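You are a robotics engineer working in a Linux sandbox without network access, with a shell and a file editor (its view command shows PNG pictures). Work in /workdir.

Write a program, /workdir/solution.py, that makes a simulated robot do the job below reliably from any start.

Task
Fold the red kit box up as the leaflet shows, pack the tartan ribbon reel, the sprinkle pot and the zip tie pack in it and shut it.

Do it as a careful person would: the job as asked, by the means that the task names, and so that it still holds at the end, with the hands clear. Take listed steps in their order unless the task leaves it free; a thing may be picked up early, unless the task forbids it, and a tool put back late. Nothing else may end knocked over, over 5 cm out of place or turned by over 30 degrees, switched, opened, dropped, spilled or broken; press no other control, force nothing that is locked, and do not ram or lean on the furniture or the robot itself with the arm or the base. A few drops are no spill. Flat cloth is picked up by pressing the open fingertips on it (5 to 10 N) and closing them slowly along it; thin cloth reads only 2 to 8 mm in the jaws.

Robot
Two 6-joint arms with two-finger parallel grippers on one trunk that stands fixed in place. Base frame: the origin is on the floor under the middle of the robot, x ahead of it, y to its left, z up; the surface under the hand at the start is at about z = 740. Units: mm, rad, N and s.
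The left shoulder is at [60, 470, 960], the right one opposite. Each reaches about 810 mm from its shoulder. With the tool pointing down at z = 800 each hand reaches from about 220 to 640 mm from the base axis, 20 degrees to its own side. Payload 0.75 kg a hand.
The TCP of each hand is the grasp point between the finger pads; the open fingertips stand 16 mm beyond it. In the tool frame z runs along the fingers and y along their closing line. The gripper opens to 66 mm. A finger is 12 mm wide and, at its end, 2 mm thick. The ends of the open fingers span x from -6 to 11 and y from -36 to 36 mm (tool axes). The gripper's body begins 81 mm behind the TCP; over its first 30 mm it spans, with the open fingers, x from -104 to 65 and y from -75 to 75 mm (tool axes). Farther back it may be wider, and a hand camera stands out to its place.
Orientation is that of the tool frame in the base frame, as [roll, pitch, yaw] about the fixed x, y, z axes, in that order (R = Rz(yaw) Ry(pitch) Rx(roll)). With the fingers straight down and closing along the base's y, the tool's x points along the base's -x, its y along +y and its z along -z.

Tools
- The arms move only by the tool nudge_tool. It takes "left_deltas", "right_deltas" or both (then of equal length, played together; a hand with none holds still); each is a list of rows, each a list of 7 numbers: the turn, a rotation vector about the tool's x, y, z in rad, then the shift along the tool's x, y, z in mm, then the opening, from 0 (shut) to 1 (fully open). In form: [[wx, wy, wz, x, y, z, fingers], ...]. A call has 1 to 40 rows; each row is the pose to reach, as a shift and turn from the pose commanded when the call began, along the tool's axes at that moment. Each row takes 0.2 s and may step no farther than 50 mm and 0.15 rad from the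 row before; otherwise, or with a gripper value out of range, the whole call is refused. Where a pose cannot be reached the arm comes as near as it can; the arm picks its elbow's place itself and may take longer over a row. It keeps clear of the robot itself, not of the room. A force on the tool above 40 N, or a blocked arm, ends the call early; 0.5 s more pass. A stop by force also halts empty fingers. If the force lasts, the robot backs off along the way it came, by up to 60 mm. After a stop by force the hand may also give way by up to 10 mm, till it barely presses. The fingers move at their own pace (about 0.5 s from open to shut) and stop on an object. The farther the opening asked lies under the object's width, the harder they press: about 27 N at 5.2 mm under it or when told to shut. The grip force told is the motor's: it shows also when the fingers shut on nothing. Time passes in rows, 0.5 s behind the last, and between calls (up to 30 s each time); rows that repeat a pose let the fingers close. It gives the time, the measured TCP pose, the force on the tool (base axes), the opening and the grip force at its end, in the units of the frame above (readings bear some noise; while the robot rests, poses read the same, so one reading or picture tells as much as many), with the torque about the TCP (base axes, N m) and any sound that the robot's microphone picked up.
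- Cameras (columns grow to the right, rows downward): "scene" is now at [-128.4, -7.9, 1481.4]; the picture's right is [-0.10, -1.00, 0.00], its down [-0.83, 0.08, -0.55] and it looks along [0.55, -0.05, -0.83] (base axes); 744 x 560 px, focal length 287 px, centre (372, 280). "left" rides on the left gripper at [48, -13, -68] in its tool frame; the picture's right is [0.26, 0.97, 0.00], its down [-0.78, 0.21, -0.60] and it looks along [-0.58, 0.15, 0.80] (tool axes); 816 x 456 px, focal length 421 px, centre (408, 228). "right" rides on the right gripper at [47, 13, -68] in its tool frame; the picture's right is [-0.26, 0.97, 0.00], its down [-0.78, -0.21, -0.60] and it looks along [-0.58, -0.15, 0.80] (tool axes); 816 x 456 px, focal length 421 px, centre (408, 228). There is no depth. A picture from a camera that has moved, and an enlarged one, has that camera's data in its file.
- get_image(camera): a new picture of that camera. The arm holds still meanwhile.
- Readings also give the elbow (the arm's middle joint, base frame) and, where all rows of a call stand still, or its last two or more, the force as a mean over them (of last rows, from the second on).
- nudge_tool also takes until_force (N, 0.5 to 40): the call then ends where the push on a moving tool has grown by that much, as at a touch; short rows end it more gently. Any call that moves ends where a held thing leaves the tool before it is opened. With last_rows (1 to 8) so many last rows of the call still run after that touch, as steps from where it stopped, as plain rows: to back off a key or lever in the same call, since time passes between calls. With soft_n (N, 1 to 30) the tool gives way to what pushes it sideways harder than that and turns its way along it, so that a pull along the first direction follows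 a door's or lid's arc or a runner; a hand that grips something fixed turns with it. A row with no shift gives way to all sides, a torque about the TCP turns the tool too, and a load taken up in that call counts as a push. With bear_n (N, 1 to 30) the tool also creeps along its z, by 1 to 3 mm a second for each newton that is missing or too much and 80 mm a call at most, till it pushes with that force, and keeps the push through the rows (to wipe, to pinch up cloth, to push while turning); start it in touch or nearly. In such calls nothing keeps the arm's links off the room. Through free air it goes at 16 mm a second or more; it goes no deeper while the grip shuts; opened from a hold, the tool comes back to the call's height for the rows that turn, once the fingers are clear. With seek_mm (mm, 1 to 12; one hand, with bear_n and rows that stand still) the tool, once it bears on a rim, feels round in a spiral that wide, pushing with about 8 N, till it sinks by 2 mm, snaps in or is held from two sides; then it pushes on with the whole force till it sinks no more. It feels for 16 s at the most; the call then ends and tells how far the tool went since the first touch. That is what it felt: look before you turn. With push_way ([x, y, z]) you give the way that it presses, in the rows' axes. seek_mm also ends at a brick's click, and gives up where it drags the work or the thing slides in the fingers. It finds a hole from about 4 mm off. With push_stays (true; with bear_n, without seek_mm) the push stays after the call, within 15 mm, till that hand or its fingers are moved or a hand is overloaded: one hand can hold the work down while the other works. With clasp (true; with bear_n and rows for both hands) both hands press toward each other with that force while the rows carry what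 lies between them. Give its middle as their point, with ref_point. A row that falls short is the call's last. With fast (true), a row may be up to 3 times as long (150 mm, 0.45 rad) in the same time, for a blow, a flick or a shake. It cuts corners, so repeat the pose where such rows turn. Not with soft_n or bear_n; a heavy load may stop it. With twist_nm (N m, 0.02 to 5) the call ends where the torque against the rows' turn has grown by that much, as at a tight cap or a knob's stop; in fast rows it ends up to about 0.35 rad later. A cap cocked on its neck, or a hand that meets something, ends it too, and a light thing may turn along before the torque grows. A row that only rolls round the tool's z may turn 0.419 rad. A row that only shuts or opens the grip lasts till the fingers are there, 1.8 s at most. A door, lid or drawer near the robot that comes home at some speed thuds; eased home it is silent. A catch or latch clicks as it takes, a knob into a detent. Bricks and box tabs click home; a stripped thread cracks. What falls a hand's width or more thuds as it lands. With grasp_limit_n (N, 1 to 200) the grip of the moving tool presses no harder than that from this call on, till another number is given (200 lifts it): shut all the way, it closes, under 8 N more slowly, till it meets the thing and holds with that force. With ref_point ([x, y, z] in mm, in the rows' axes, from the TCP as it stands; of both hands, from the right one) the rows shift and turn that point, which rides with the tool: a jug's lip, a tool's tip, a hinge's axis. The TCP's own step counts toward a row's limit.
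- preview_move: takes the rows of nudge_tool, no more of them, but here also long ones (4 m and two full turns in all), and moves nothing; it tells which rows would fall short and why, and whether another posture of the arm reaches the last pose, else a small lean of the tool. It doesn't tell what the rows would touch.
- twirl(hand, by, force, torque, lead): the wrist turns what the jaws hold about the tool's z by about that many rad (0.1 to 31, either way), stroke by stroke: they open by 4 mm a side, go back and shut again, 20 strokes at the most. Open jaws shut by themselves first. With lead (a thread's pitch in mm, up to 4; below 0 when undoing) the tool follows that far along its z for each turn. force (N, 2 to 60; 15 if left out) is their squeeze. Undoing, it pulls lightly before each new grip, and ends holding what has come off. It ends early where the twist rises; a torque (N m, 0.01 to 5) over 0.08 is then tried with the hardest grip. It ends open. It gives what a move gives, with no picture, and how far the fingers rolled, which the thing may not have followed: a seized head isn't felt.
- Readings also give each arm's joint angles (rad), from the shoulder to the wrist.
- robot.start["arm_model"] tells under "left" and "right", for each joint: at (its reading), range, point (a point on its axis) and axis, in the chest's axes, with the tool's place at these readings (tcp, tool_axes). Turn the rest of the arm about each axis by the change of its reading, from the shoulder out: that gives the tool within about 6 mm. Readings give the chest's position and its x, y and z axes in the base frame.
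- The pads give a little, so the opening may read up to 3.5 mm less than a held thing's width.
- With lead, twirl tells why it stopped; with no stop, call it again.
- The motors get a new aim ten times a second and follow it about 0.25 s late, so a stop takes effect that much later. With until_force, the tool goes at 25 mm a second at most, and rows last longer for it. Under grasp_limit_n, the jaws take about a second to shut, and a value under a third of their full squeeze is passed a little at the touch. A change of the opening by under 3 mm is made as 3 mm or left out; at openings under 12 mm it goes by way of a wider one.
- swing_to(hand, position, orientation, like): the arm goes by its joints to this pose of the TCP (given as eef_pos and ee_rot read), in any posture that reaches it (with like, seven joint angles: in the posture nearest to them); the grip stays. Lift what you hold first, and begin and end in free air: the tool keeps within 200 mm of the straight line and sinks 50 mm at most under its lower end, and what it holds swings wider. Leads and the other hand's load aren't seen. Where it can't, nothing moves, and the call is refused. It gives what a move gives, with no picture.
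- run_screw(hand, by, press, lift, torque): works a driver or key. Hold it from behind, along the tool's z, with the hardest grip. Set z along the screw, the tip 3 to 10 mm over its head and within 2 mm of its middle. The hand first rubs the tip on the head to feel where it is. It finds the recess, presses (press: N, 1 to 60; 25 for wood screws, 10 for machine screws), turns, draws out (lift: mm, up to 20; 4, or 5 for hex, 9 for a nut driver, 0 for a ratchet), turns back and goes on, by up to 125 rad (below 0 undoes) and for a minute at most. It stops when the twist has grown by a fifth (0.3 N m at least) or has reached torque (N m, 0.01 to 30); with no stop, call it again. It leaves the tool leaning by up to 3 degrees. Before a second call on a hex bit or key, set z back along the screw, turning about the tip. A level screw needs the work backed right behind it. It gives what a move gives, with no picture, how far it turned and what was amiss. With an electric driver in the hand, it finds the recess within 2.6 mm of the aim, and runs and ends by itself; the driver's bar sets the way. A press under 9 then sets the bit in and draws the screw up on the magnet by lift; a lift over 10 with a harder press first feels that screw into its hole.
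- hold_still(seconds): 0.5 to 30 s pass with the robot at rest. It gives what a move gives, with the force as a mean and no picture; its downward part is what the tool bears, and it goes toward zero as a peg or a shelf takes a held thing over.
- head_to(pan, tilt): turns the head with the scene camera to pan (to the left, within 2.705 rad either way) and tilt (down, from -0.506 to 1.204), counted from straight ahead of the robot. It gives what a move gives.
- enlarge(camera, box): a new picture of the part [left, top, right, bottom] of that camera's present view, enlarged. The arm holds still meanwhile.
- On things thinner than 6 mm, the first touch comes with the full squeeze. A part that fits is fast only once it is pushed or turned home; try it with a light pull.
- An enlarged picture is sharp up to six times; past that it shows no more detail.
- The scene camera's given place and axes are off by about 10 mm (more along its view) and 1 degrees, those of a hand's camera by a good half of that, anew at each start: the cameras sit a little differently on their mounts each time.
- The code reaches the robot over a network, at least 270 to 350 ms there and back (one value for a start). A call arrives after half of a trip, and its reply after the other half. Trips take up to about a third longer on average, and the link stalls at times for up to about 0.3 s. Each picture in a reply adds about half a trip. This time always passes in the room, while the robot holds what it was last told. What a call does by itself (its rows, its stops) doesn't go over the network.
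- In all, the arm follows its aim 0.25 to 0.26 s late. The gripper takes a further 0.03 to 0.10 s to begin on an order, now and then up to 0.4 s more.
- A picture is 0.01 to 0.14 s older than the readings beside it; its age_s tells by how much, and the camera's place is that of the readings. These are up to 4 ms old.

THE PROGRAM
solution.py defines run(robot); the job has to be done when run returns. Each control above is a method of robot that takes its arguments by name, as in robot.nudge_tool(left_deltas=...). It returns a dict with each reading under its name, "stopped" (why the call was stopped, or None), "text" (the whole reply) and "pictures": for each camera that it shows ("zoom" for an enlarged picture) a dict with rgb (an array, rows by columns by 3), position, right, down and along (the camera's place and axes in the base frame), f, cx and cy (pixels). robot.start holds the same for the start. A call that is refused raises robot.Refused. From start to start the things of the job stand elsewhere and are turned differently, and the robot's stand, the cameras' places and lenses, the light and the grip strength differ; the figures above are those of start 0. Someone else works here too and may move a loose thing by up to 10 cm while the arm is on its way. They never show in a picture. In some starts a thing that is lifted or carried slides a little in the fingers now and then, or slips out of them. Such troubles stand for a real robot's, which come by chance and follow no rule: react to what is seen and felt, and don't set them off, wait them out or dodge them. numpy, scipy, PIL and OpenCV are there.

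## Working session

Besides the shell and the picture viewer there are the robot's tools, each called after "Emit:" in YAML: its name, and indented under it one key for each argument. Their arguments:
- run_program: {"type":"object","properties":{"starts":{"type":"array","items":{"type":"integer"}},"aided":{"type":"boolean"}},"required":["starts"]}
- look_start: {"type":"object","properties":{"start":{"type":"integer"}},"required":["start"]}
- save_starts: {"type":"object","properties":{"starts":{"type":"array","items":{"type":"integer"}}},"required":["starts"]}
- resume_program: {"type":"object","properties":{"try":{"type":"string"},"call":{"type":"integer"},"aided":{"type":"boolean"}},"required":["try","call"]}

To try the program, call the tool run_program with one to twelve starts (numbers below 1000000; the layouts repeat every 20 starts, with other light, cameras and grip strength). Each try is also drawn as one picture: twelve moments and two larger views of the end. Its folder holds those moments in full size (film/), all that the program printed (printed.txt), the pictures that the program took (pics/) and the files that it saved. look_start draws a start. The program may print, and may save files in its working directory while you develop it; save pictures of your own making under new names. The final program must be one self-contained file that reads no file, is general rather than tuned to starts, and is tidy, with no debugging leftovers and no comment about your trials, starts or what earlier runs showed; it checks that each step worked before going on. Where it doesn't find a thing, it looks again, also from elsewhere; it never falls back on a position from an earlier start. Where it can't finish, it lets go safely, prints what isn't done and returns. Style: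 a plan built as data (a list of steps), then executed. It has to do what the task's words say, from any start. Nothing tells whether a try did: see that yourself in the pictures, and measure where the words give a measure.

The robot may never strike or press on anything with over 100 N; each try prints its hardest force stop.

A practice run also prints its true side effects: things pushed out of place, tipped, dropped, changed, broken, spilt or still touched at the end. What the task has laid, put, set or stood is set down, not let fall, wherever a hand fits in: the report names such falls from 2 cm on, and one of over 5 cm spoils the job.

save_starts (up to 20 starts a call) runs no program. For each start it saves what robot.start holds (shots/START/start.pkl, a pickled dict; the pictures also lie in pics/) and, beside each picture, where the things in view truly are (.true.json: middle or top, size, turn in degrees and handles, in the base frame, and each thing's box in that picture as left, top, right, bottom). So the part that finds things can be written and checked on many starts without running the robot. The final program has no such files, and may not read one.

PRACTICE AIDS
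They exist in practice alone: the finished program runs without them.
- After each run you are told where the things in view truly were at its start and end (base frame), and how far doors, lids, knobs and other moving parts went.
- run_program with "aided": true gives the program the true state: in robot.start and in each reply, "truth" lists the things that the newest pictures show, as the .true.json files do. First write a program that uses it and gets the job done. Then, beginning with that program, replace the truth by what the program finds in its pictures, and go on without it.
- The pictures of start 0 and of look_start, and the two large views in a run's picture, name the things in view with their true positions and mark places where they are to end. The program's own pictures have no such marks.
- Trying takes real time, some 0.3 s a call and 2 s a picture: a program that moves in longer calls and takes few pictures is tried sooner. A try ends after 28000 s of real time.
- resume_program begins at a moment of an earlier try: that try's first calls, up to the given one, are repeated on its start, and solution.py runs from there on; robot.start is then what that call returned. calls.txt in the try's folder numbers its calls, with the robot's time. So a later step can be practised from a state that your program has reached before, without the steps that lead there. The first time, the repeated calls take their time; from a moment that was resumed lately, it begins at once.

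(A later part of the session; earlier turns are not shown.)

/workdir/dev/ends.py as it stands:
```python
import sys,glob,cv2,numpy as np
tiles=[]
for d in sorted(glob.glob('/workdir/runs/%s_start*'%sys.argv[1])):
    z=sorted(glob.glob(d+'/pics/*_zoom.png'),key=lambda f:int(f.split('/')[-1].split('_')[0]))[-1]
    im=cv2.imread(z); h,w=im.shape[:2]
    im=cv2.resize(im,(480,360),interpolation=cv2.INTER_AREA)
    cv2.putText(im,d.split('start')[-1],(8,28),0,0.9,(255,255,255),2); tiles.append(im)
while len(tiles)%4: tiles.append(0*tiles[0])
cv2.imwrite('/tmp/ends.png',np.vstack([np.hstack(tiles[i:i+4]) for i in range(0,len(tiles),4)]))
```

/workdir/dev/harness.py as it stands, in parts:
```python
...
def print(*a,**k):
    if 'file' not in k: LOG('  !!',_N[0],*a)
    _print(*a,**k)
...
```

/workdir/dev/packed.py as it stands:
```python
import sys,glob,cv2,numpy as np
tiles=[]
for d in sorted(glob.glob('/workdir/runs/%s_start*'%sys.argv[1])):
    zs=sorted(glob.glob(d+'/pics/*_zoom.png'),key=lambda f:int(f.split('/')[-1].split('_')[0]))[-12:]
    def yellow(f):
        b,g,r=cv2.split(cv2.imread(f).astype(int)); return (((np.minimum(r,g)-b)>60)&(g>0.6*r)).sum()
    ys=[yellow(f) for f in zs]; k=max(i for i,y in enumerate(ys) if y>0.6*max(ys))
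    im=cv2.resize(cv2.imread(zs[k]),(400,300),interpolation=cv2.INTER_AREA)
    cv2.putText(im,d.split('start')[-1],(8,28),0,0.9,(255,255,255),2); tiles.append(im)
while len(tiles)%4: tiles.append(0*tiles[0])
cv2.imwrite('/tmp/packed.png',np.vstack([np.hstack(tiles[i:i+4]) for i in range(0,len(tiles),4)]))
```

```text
truly, parts that move: red kit box right front ear turns from 90 (shut) to 0 (open) degrees: -0 at the start, -53.2 to 147.9 on the way, 89.6 at the end; red kit box right side turns from 90 (shut) to 0 (open) degrees: 0 at the start, 0 to 154.5 on the way, 90.2 at the end; red kit box front wall turns from 90 (shut) to 0 (open) degrees: -0 at the start, -0 to 90.5 on the way, 89.5 at the end; red kit box wall top turns from 90 (shut) to 0 (open) degrees: -0 at the start, -0.1 to 97.1 on the way, 86.2 at the end; red kit box inner wall turns from 90 (shut) to 0 (open) degrees: 0 at the start, 0 to 104 on the way, 93 at the end; red kit box left front ear turns from 90 (shut) to 0 (open) degrees: -0 at the start, -77.3 to 98.8 on the way, 89.6 at the end; red kit box right back ear turns from 90 (shut) to 0 (open) degrees: 0 at the start, -53.6 to 107 on the way, 89.5 at the end; red kit box back wall turns from 90 (shut) to 0 (open) degrees: -0 at the start, -0 to 90.5 on the way, 87.7 at the end

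start 190: the program ran to its end; ended at 1041 s after 364 calls; force stops 0; side effects: none; picture: runs/163_start190/film.png
truly, at the start (base frame, mm): red kit box middle [380.0, -127.0, 741.0], turned 177.0 degrees; tartan ribbon reel middle [304.0, 261.0, 756.0], turned -92.0 degrees; red kit box inside top [380.0, -129.0, 743.0], turned 177.0 degrees; sprinkle pot middle [389.0, 258.0, 757.0], turned -92.0 degrees; zip tie pack middle [474.0, 254.0, 754.0], turned -92.0 degrees; red kit box front wall middle [386.0, 0.0, 741.0], turned to -0.0 degrees (shut 90.0, open 0.0); red kit box wall top middle [387.0, 29.0, 741.0], turned to -0.0 degrees (shut 90.0, open 0.0); red kit box right front ear middle [264.0, 5.0, 741.0], turned to -0.0 degrees (shut 90.0, open 0.0); red kit box right side middle [258.0, -122.0, 741.0], turned to 0.0 degrees (shut 90.0, open 0.0); red kit box inner wall middle [388.0, 57.0, 741.0], turned to 0.0 degrees (shut 90.0, open 0.0); red kit box left front ear middle [507.0, -5.0, 741.0], turned to -0.0 degrees (shut 90.0, open 0.0); red kit box left side middle [502.0, -133.0, 741.0], turned to 0.0 degrees (shut 90.0, open 0.0); red kit box back wall middle [374.0, -254.0, 741.0], turned to -0.0 degrees (shut 90.0, open 0.0); red kit box right back ear middle [253.0, -249.0, 741.0], turned to 0.0 degrees (shut 90.0, open 0.0); red kit box left back ear middle [496.0, -259.0, 741.0], turned to 0.0 degrees (shut 90.0, open 0.0); trims tray middle [394.0, 258.0, 746.0], turned -92.0 degrees
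truly, at the end (base frame, mm): red kit box middle [338.0, -71.0, 741.0], turned -178.0 degrees; tartan ribbon reel middle [371.0, -101.0, 755.0], turned -173.0 degrees; zip tie pack middle [299.0, -78.0, 753.0], turned -89.0 degrees; towel middle [480.0, 433.0, 761.0], its own corners [[614.0, 447.0, 742.0], [541.0, 495.0, 741.0], [345.0, 369.0, 763.0], [471.0, 448.0, 783.0]], 21% lying open; red t-shirt middle [524.0, -703.0, 772.0], its own corners (two of the hem, then the upper outer ends) [[520.0, -624.0, 741.0], [528.0, -696.0, 741.0], [426.0, -752.0, 741.0], [601.0, -648.0, 741.0]], the middle of its top edge [501.0, -787.0, 745.0], 21% lying open; trims tray middle [394.0, 258.0, 746.0], turned -92.0 degrees
truly, parts that move: red kit box front wall turns from 90 (shut) to 0 (open) degrees: -0 at the start, -0 to 89.9 on the way, 89.5 at the end; red kit box wall top turns from 90 (shut) to 0 (open) degrees: -0 at the start, -0.1 to 97.9 on the way, 91.1 at the end; red kit box right front ear turns from 90 (shut) to 0 (open) degrees: -0 at the start, -44.7 to 147.1 on the way, 89.6 at the end; red kit box right side turns from 90 (shut) to 0 (open) degrees: 0 at the start, 0 to 152.2 on the way, 90.2 at the end; red kit box inner wall turns from 90 (shut) to 0 (open) degrees: 0 at the start, 0 to 103.5 on the way, 88.1 at the end; red kit box left front ear turns from 90 (shut) to 0 (open) degrees: -0 at the start, -76.7 to 123.3 on the way, 89.6 at the end; red kit box left side turns from 90 (shut) to 0 (open) degrees: 0 at the start, 0 to 161.8 on the way, 90.7 at the end; red kit box back wall turns from 90 (shut) to 0 (open) degrees: -0 at the start, -0.1 to 90.5 on the way, 87.7 at the end

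start 193: the program ran to its end; ended at 1118 s after 385 calls; force stops 0; side effects: none; picture: runs/163_start193/film.png
truly, at the start (base frame, mm): red kit box middle [331.0, -87.0, 741.0], turned 160.0 degrees; tartan ribbon reel middle [303.0, 220.0, 756.0], turned -89.0 degrees; red kit box inside top [330.0, -88.0, 743.0], turned 160.0 degrees; sprinkle pot middle [388.0, 221.0, 757.0], turned -89.0 degrees; zip tie pack middle [473.0, 223.0, 754.0], turned -89.0 degrees; red kit box left side middle [446.0, -128.0, 741.0], turned to 0.0 degrees (shut 90.0, open 0.0); red kit box back wall middle [288.0, -206.0, 741.0], turned to -0.0 degrees (shut 90.0, open 0.0); red kit box front wall middle [374.0, 33.0, 741.0], turned to -0.0 degrees (shut 90.0, open 0.0); red kit box right side middle [216.0, -45.0, 741.0], turned to 0.0 degrees (shut 90.0, open 0.0); trims tray middle [393.0, 222.0, 746.0], turned -89.0 degrees; red kit box wall top middle [384.0, 60.0, 741.0], turned to -0.0 degrees (shut 90.0, open 0.0); red kit box left back ear middle [403.0, -247.0, 741.0], turned to 0.0 degrees (shut 90.0, open 0.0); red kit box left front ear middle [489.0, -8.0, 741.0], turned to -0.0 degrees (shut 90.0, open 0.0); red kit box right front ear middle [259.0, 75.0, 741.0], turned to 0.0 degrees (shut 90.0, open 0.0); red kit box inner wall middle [393.0, 87.0, 741.0], turned to -0.0 degrees (shut 90.0, open 0.0); towel middle [480.0, 433.0, 761.0], its own corners [[614.0, 447.0, 742.0], [541.0, 495.0, 741.0], [345.0, 369.0, 763.0], [471.0, 448.0, 783.0]], 21% lying open
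truly, at the end (base frame, mm): red kit box middle [332.0, -69.0, 741.0], turned -178.0 degrees; tartan ribbon reel middle [364.0, -102.0, 755.0], turned -48.0 degrees; zip tie pack middle [290.0, -77.0, 753.0], turned -87.0 degrees; towel middle [480.0, 433.0, 761.0], its own corners [[614.0, 447.0, 742.0], [541.0, 495.0, 741.0], [345.0, 369.0, 763.0], [471.0, 448.0, 783.0]], 21% lying open; red t-shirt middle [524.0, -703.0, 772.0], its own corners (two of the hem, then the upper outer ends) [[520.0, -624.0, 741.0], [528.0, -696.0, 741.0], [426.0, -752.0, 741.0], [601.0, -648.0, 741.0]], the middle of its top edge [501.0, -787.0, 745.0], 21% lying open; trims tray middle [393.0, 222.0, 746.0], turned -89.0 degrees
truly, parts that move: red kit box left side turns from 90 (shut) to 0 (open) degrees: 0 at the start, 0 to 162.3 on the way, 90.4 at the end; red kit box back wall turns from 90 (shut) to 0 (open) degrees: -0 at the start, -0.1 to 90.5 on the way, 87.6 at the end; red kit box front wall turns from 90 (shut) to 0 (open) degrees: -0 at the start, -0 to 89.8 on the way, 89.4 at the end; red kit box right side turns from 90 (shut) to 0 (open) degrees: 0 at the start, 0 to 156.3 on the way, 90.1 at the end; red kit box wall top turns from 90 (shut) to 0 (open) degrees: -0 at the start, -0.1 to 97.2 on the way, 88.4 at the end; red kit box left back ear turns from 90 (shut) to 0 (open) degrees: 0 at the start, -78.7 to 134.7 on the way, 89.5 at the end; red kit box left front ear turns from 90 (shut) to 0 (open) degrees: -0 at the start, -78.5 to 136.6 on the way, 89.6 at the end; red kit box right front ear turns from 90 (shut) to 0 (open) degrees: 0 at the start, -59 to 122 on the way, 89.6 at the end

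start 194: the program ran to its end; ended at 998 s after 345 calls; force stops 0; side effects: none; picture: runs/163_start194/film.png
truly, at the start (base frame, mm): red kit box middle [374.0, -83.0, 741.0], turned -180.0 degrees; tartan ribbon reel middle [309.0, 228.0, 756.0], turned -92.0 degrees; red kit box inside top [374.0, -85.0, 743.0], turned -180.0 degrees; sprinkle pot middle [394.0, 225.0, 757.0], turned -92.0 degrees; zip tie pack middle [479.0, 222.0, 754.0], turned -92.0 degrees; red kit box right side middle [252.0, -84.0, 741.0], turned to 0.0 degrees (shut 90.0, open 0.0); red kit box right front ear middle [251.0, 44.0, 741.0], turned to -0.0 degrees (shut 90.0, open 0.0); trims tray middle [399.0, 225.0, 746.0], turned -92.0 degrees; red kit box front wall middle [373.0, 44.0, 741.0], turned to -0.0 degrees (shut 90.0, open 0.0); red kit box wall top middle [373.0, 73.0, 741.0], turned to -0.0 degrees (shut 90.0, open 0.0); red kit box inner wall middle [373.0, 101.0, 741.0], turned to 0.0 degrees (shut 90.0, open 0.0); red kit box right back ear middle [253.0, -211.0, 741.0], turned to 0.0 degrees (shut 90.0, open 0.0); red kit box back wall middle [375.0, -210.0, 741.0], turned to -0.0 degrees (shut 90.0, open 0.0); red kit box left side middle [496.0, -82.0, 741.0], turned to 0.0 degrees (shut 90.0, open 0.0); red kit box left front ear middle [495.0, 45.0, 741.0], turned to -0.0 degrees (shut 90.0, open 0.0); towel middle [480.0, 433.0, 761.0], its own corners [[614.0, 448.0, 742.0], [541.0, 495.0, 741.0], [345.0, 369.0, 763.0], [470.0, 448.0, 783.0]], 21% lying open
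truly, at the end (base frame, mm): red kit box middle [356.0, -86.0, 741.0], turned -179.0 degrees; tartan ribbon reel middle [389.0, -118.0, 755.0], turned -49.0 degrees; zip tie pack middle [316.0, -93.0, 753.0], turned -88.0 degrees; towel middle [480.0, 433.0, 761.0], its own corners [[614.0, 448.0, 742.0], [541.0, 495.0, 741.0], [345.0, 369.0, 763.0], [470.0, 448.0, 783.0]], 21% lying open; red t-shirt middle [525.0, -703.0, 772.0], its own corners (two of the hem, then the upper outer ends) [[520.0, -624.0, 741.0], [528.0, -696.0, 741.0], [426.0, -752.0, 741.0], [602.0, -648.0, 741.0]], the middle of its top edge [502.0, -787.0, 745.0], 21% lying open; trims tray middle [399.0, 225.0, 746.0], turned -92.0 degrees; red kit box back wall middle [358.0, -189.0, 767.0], turned to 87.6 degrees (shut 90.0, open 0.0); red kit box right back ear middle [290.0, -186.0, 767.0], turned to 89.5 degrees (shut 90.0, open 0.0)
truly, parts that move: red kit box right side turns from 90 (shut) to 0 (open) degrees: 0 at the start, 0 to 156.3 on the way, 90 at the end; red kit box right front ear turns from 90 (shut) to 0 (open) degrees: -0 at the start, -58.9 to 122.1 on the way, 89.6 at the end; red kit box front wall turns from 90 (shut) to 0 (open) degrees: -0 at the start, -0 to 90.5 on the way, 89.4 at the end; red kit box wall top turns from 90 (shut) to 0 (open) degrees: -0 at the start, -0.1 to 98.3 on the way, 89.6 at the end; red kit box inner wall turns from 90 (shut) to 0 (open) degrees: 0 at the start, 0 to 108.3 on the way, 89.6 at the end; red kit box right back ear turns from 90 (shut) to 0 (open) degrees: 0 at the start, -59.3 to 137.9 on the way, 89.5 at the end; red kit box back wall turns from 90 (shut) to 0 (open) degrees: -0 at the start, -0.1 to 90.5 on the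 way, 87.6 at the end; red kit box left side turns from 90 (shut) to 0 (open) degrees: 0 at the start, 0 to 161.8 on the way, 91.5 at the end

start 208: the program ran to its end; ended at 1126 s after 407 calls; force stops 0; side effects: none; picture: runs/163_start208/film.png
truly, at the start (base frame, mm): red kit box middle [327.0, -245.0, 741.0], turned -177.0 degrees; tartan ribbon reel middle [508.0, 108.0, 756.0], turned 100.0 degrees; red kit box inside top [328.0, -247.0, 743.0], turned -177.0 degrees; sprinkle pot middle [424.0, 93.0, 757.0], turned 100.0 degrees; zip tie pack middle [340.0, 78.0, 754.0], turned 100.0 degrees; red kit box left back ear middle [456.0, -365.0, 741.0], turned to 0.0 degrees (shut 90.0, open 0.0); red kit box back wall middle [334.0, -372.0, 741.0], turned to -0.0 degrees (shut 90.0, open 0.0); leaflet middle [652.0, -277.0, 873.0], turned -84.0 degrees; red kit box left side middle [449.0, -238.0, 741.0], turned to 0.0 degrees (shut 90.0, open 0.0); trims tray middle [419.0, 92.0, 746.0], turned 100.0 degrees; red kit box left lid wing middle [453.0, -491.0, 741.0], turned to 0.0 degrees (shut 90.0, open 0.0); red kit box lid middle [341.0, -494.0, 741.0], turned to 0.0 degrees (shut 90.0, open 0.0); red kit box inner wall middle [317.0, -61.0, 741.0], turned to 0.0 degrees (shut 90.0, open 0.0); red kit box wall top middle [319.0, -89.0, 741.0], turned to -0.0 degrees (shut 90.0, open 0.0); towel middle [430.0, 283.0, 761.0], its own corners [[564.0, 297.0, 742.0], [491.0, 345.0, 741.0], [295.0, 219.0, 763.0], [421.0, 298.0, 783.0]], 21% lying open; red kit box right back ear middle [213.0, -378.0, 741.0], turned to 0.0 degrees (shut 90.0, open 0.0)
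truly, at the end (base frame, mm): red kit box middle [299.0, -130.0, 741.0], turned -177.0 degrees; tartan ribbon reel middle [337.0, -163.0, 755.0], turned 131.0 degrees; zip tie pack middle [261.0, -136.0, 753.0], turned 93.0 degrees; towel middle [430.0, 283.0, 761.0], its own corners [[564.0, 297.0, 742.0], [491.0, 345.0, 741.0], [295.0, 219.0, 763.0], [421.0, 298.0, 783.0]], 21% lying open; red t-shirt middle [474.0, -853.0, 772.0], its own corners (two of the hem, then the upper outer ends) [[470.0, -774.0, 741.0], [478.0, -846.0, 741.0], [376.0, -902.0, 741.0], [551.0, -798.0, 741.0]], the middle of its top edge [451.0, -937.0, 745.0], 21% lying open; red kit box back wall middle [304.0, -233.0, 767.0], turned to 87.7 degrees (shut 90.0, open 0.0); red kit box left back ear middle [372.0, -225.0, 767.0], turned to 89.5 degrees (shut 90.0, open 0.0); red kit box right back ear middle [236.0, -232.0, 767.0], turned to 89.5 degrees (shut 90.0, open 0.0)
truly, parts that move: red kit box left back ear turns from 90 (shut) to 0 (open) degrees: 0 at the start, -78.8 to 160.8 on the way, 89.5 at the end; red kit box back wall turns from 90 (shut) to 0 (open) degrees: -0 at the start, -0.1 to 90.5 on the way, 87.7 at the end; red kit box left side turns from 90 (shut) to 0 (open) degrees: 0 at the start, 0 to 162.7 on the way, 90.3 at the end; red kit box left lid wing turns from 90 (shut) to 0 (open) degrees: 0 at the start, 0 to 156.5 on the way, 93.7 at the end; red kit box lid turns from 90 (shut) to 0 (open) degrees: 0 at the start, 0 to 94.3 on the way, 94.3 at the end; red kit box inner wall turns from 90 (shut) to 0 (open) degrees: 0 at the start, 0 to 103.5 on the way, 92.5 at the end; red kit box wall top turns from 90 (shut) to 0 (open) degrees: -0 at the start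, -0.1 to 97 on the way, 86.7 at the end; red kit box right back ear turns from 90 (shut) to 0 (open) degrees: 0 at the start, -50.3 to 113.2 on the way, 89.5 at the end

start 219: the program ran to its end; ended at 1453 s after 520 calls; force stops 1, the hardest at 40 N; side effects: none; picture: runs/163_start219/film.png
truly, at the start (base frame, mm): red kit box middle [439.0, -287.0, 741.0], turned 179.0 degrees; tartan ribbon reel middle [375.0, 73.0, 756.0], turned -87.0 degrees; red kit box inside top [439.0, -289.0, 743.0], turned 179.0 degrees; sprinkle pot middle [460.0, 77.0, 757.0], turned -87.0 degrees; zip tie pack middle [544.0, 81.0, 754.0], turned -87.0 degrees; trims tray middle [465.0, 77.0, 746.0], turned -87.0 degrees; red kit box right side middle [317.0, -284.0, 741.0], turned to 0.0 degrees (shut 90.0, open 0.0); red kit box front wall middle [442.0, -160.0, 741.0], turned to -0.0 degrees (shut 90.0, open 0.0); red kit box right front ear middle [320.0, -156.0, 741.0], turned to -0.0 degrees (shut 90.0, open 0.0); red kit box wall top middle [443.0, -131.0, 741.0], turned to -0.0 degrees (shut 90.0, open 0.0); red kit box inner wall middle [444.0, -102.0, 741.0], turned to 0.0 degrees (shut 90.0, open 0.0); red kit box left side middle [561.0, -290.0, 741.0], turned to 0.0 degrees (shut 90.0, open 0.0); red kit box back wall middle [436.0, -414.0, 741.0], turned to -0.0 degrees (shut 90.0, open 0.0); red kit box left front ear middle [564.0, -163.0, 741.0], turned to -0.0 degrees (shut 90.0, open 0.0); red kit box right back ear middle [314.0, -411.0, 741.0], turned to 0.0 degrees (shut 90.0, open 0.0); red kit box left back ear middle [558.0, -417.0, 741.0], turned to 0.0 degrees (shut 90.0, open 0.0)
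truly, at the end (base frame, mm): zip tie pack middle [285.0, -159.0, 753.0], turned -85.0 degrees; towel middle [530.0, 284.0, 761.0], its own corners [[664.0, 298.0, 742.0], [591.0, 345.0, 741.0], [395.0, 219.0, 763.0], [520.0, 298.0, 783.0]], 21% lying open; red kit box back wall middle [335.0, -250.0, 767.0], turned to 87.7 degrees (shut 90.0, open 0.0); red kit box left back ear middle [402.0, -239.0, 767.0], turned to 89.5 degrees (shut 90.0, open 0.0); red t-shirt middle [575.0, -853.0, 772.0], its own corners (two of the hem, then the upper outer ends) [[570.0, -774.0, 741.0], [578.0, -846.0, 741.0], [476.0, -902.0, 741.0], [652.0, -798.0, 741.0]], the middle of its top edge [552.0, -937.0, 745.0], 21% lying open
truly, parts that move: red kit box right side turns from 90 (shut) to 0 (open) degrees: 0 at the start, 0 to 154.3 on the way, 90.1 at the end; red kit box front wall turns from 90 (shut) to 0 (open) degrees: -0 at the start, -0 to 90 on the way, 89.5 at the end; red kit box right front ear turns from 90 (shut) to 0 (open) degrees: -0 at the start, -52.7 to 113.8 on the way, 89.6 at the end; red kit box wall top turns from 90 (shut) to 0 (open) degrees: -0 at the start, -0.1 to 97.3 on the way, 87 at the end; red kit box inner wall turns from 90 (shut) to 0 (open) degrees: 0 at the start, -0.5 to 109.5 on the way, 92.2 at the end; red kit box left side turns from 90 (shut) to 0 (open) degrees: 0 at the start, 0 to 162.6 on the way, 90.2 at the end; red kit box back wall turns from 90 (shut) to 0 (open) degrees: -0 at the start, -0.1 to 90.5 on the way, 87.7 at the end; red kit box left front ear turns from 90 (shut) to 0 (open) degrees: -0 at the start, -78.8 to 140.7 on the way, 89.6 at the end
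Trying to tuck the inner wall in: a hand was blocked.
Trying to shut the lid: the flap stays outside.
```

```bash
cd /workdir; cmp solution.py dev/keep/solution_163.py && cmp solution.py runs/163_start219/solution.py && echo same; python3 dev/ends.py 163; python3 dev/packed.py 163; for d in runs/163_*; do echo "$d: $(cat $d/printed.txt | tr '\n' '|')"; done
```

```text
same
runs/163_start182: 
runs/163_start183: 
runs/163_start184: 
runs/163_start185: 
runs/163_start186: Trying to lift the lid off the table: a hand was blocked.|
runs/163_start187: Trying to fold the left front ear: the hands find no postures for it.|Trying to fold the left front ear: the hands find no postures for it.|Trying to fold the left front ear: the hands find no postures for it.|
runs/163_start189: 
runs/163_start190: 
runs/163_start193: 
runs/163_start194: 
runs/163_start208: 
runs/163_start219: Trying to tuck the inner wall in: a hand was blocked.|Trying to shut the lid: the flap stays outside.|
```

View /tmp/ends.png

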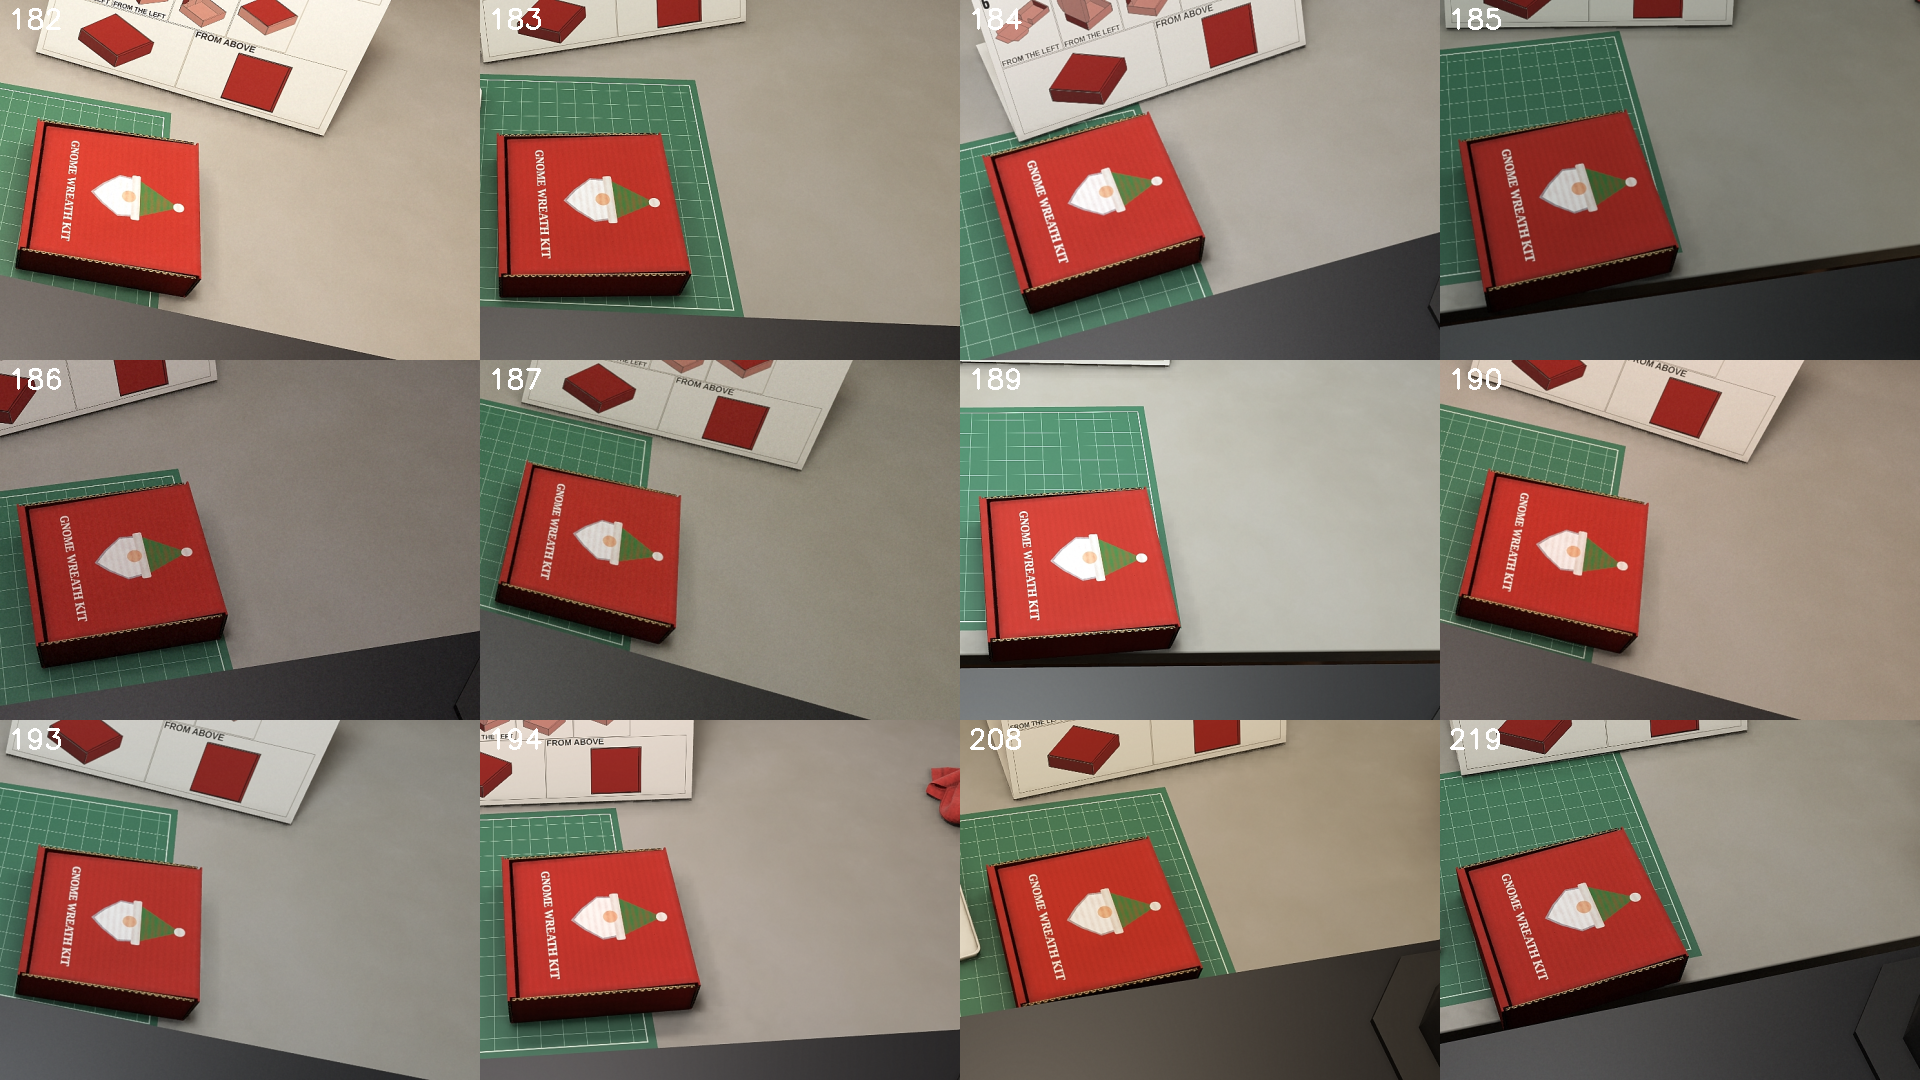

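View /tmp/packed.png

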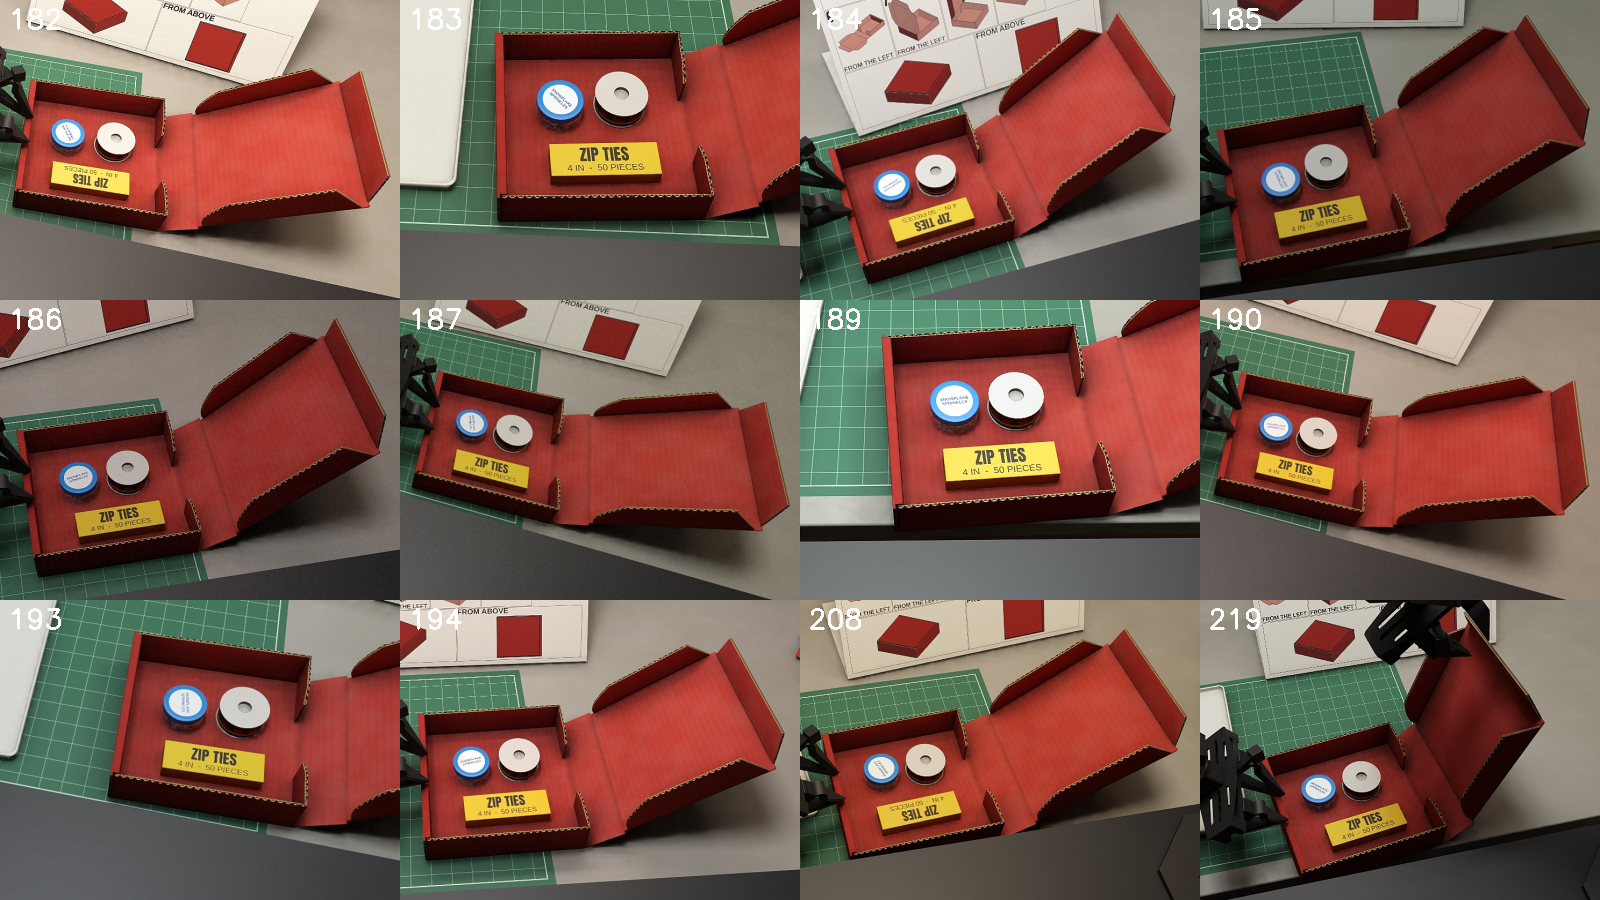

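```bash
cd /workdir && cmp solution.py dev/keep/solution_163.py && echo same && python3 -c "import ast;ast.parse(open('solution.py').read());print('parses')" && wc -l solution.py
```

```text
same
parses
2467 solution.py
```

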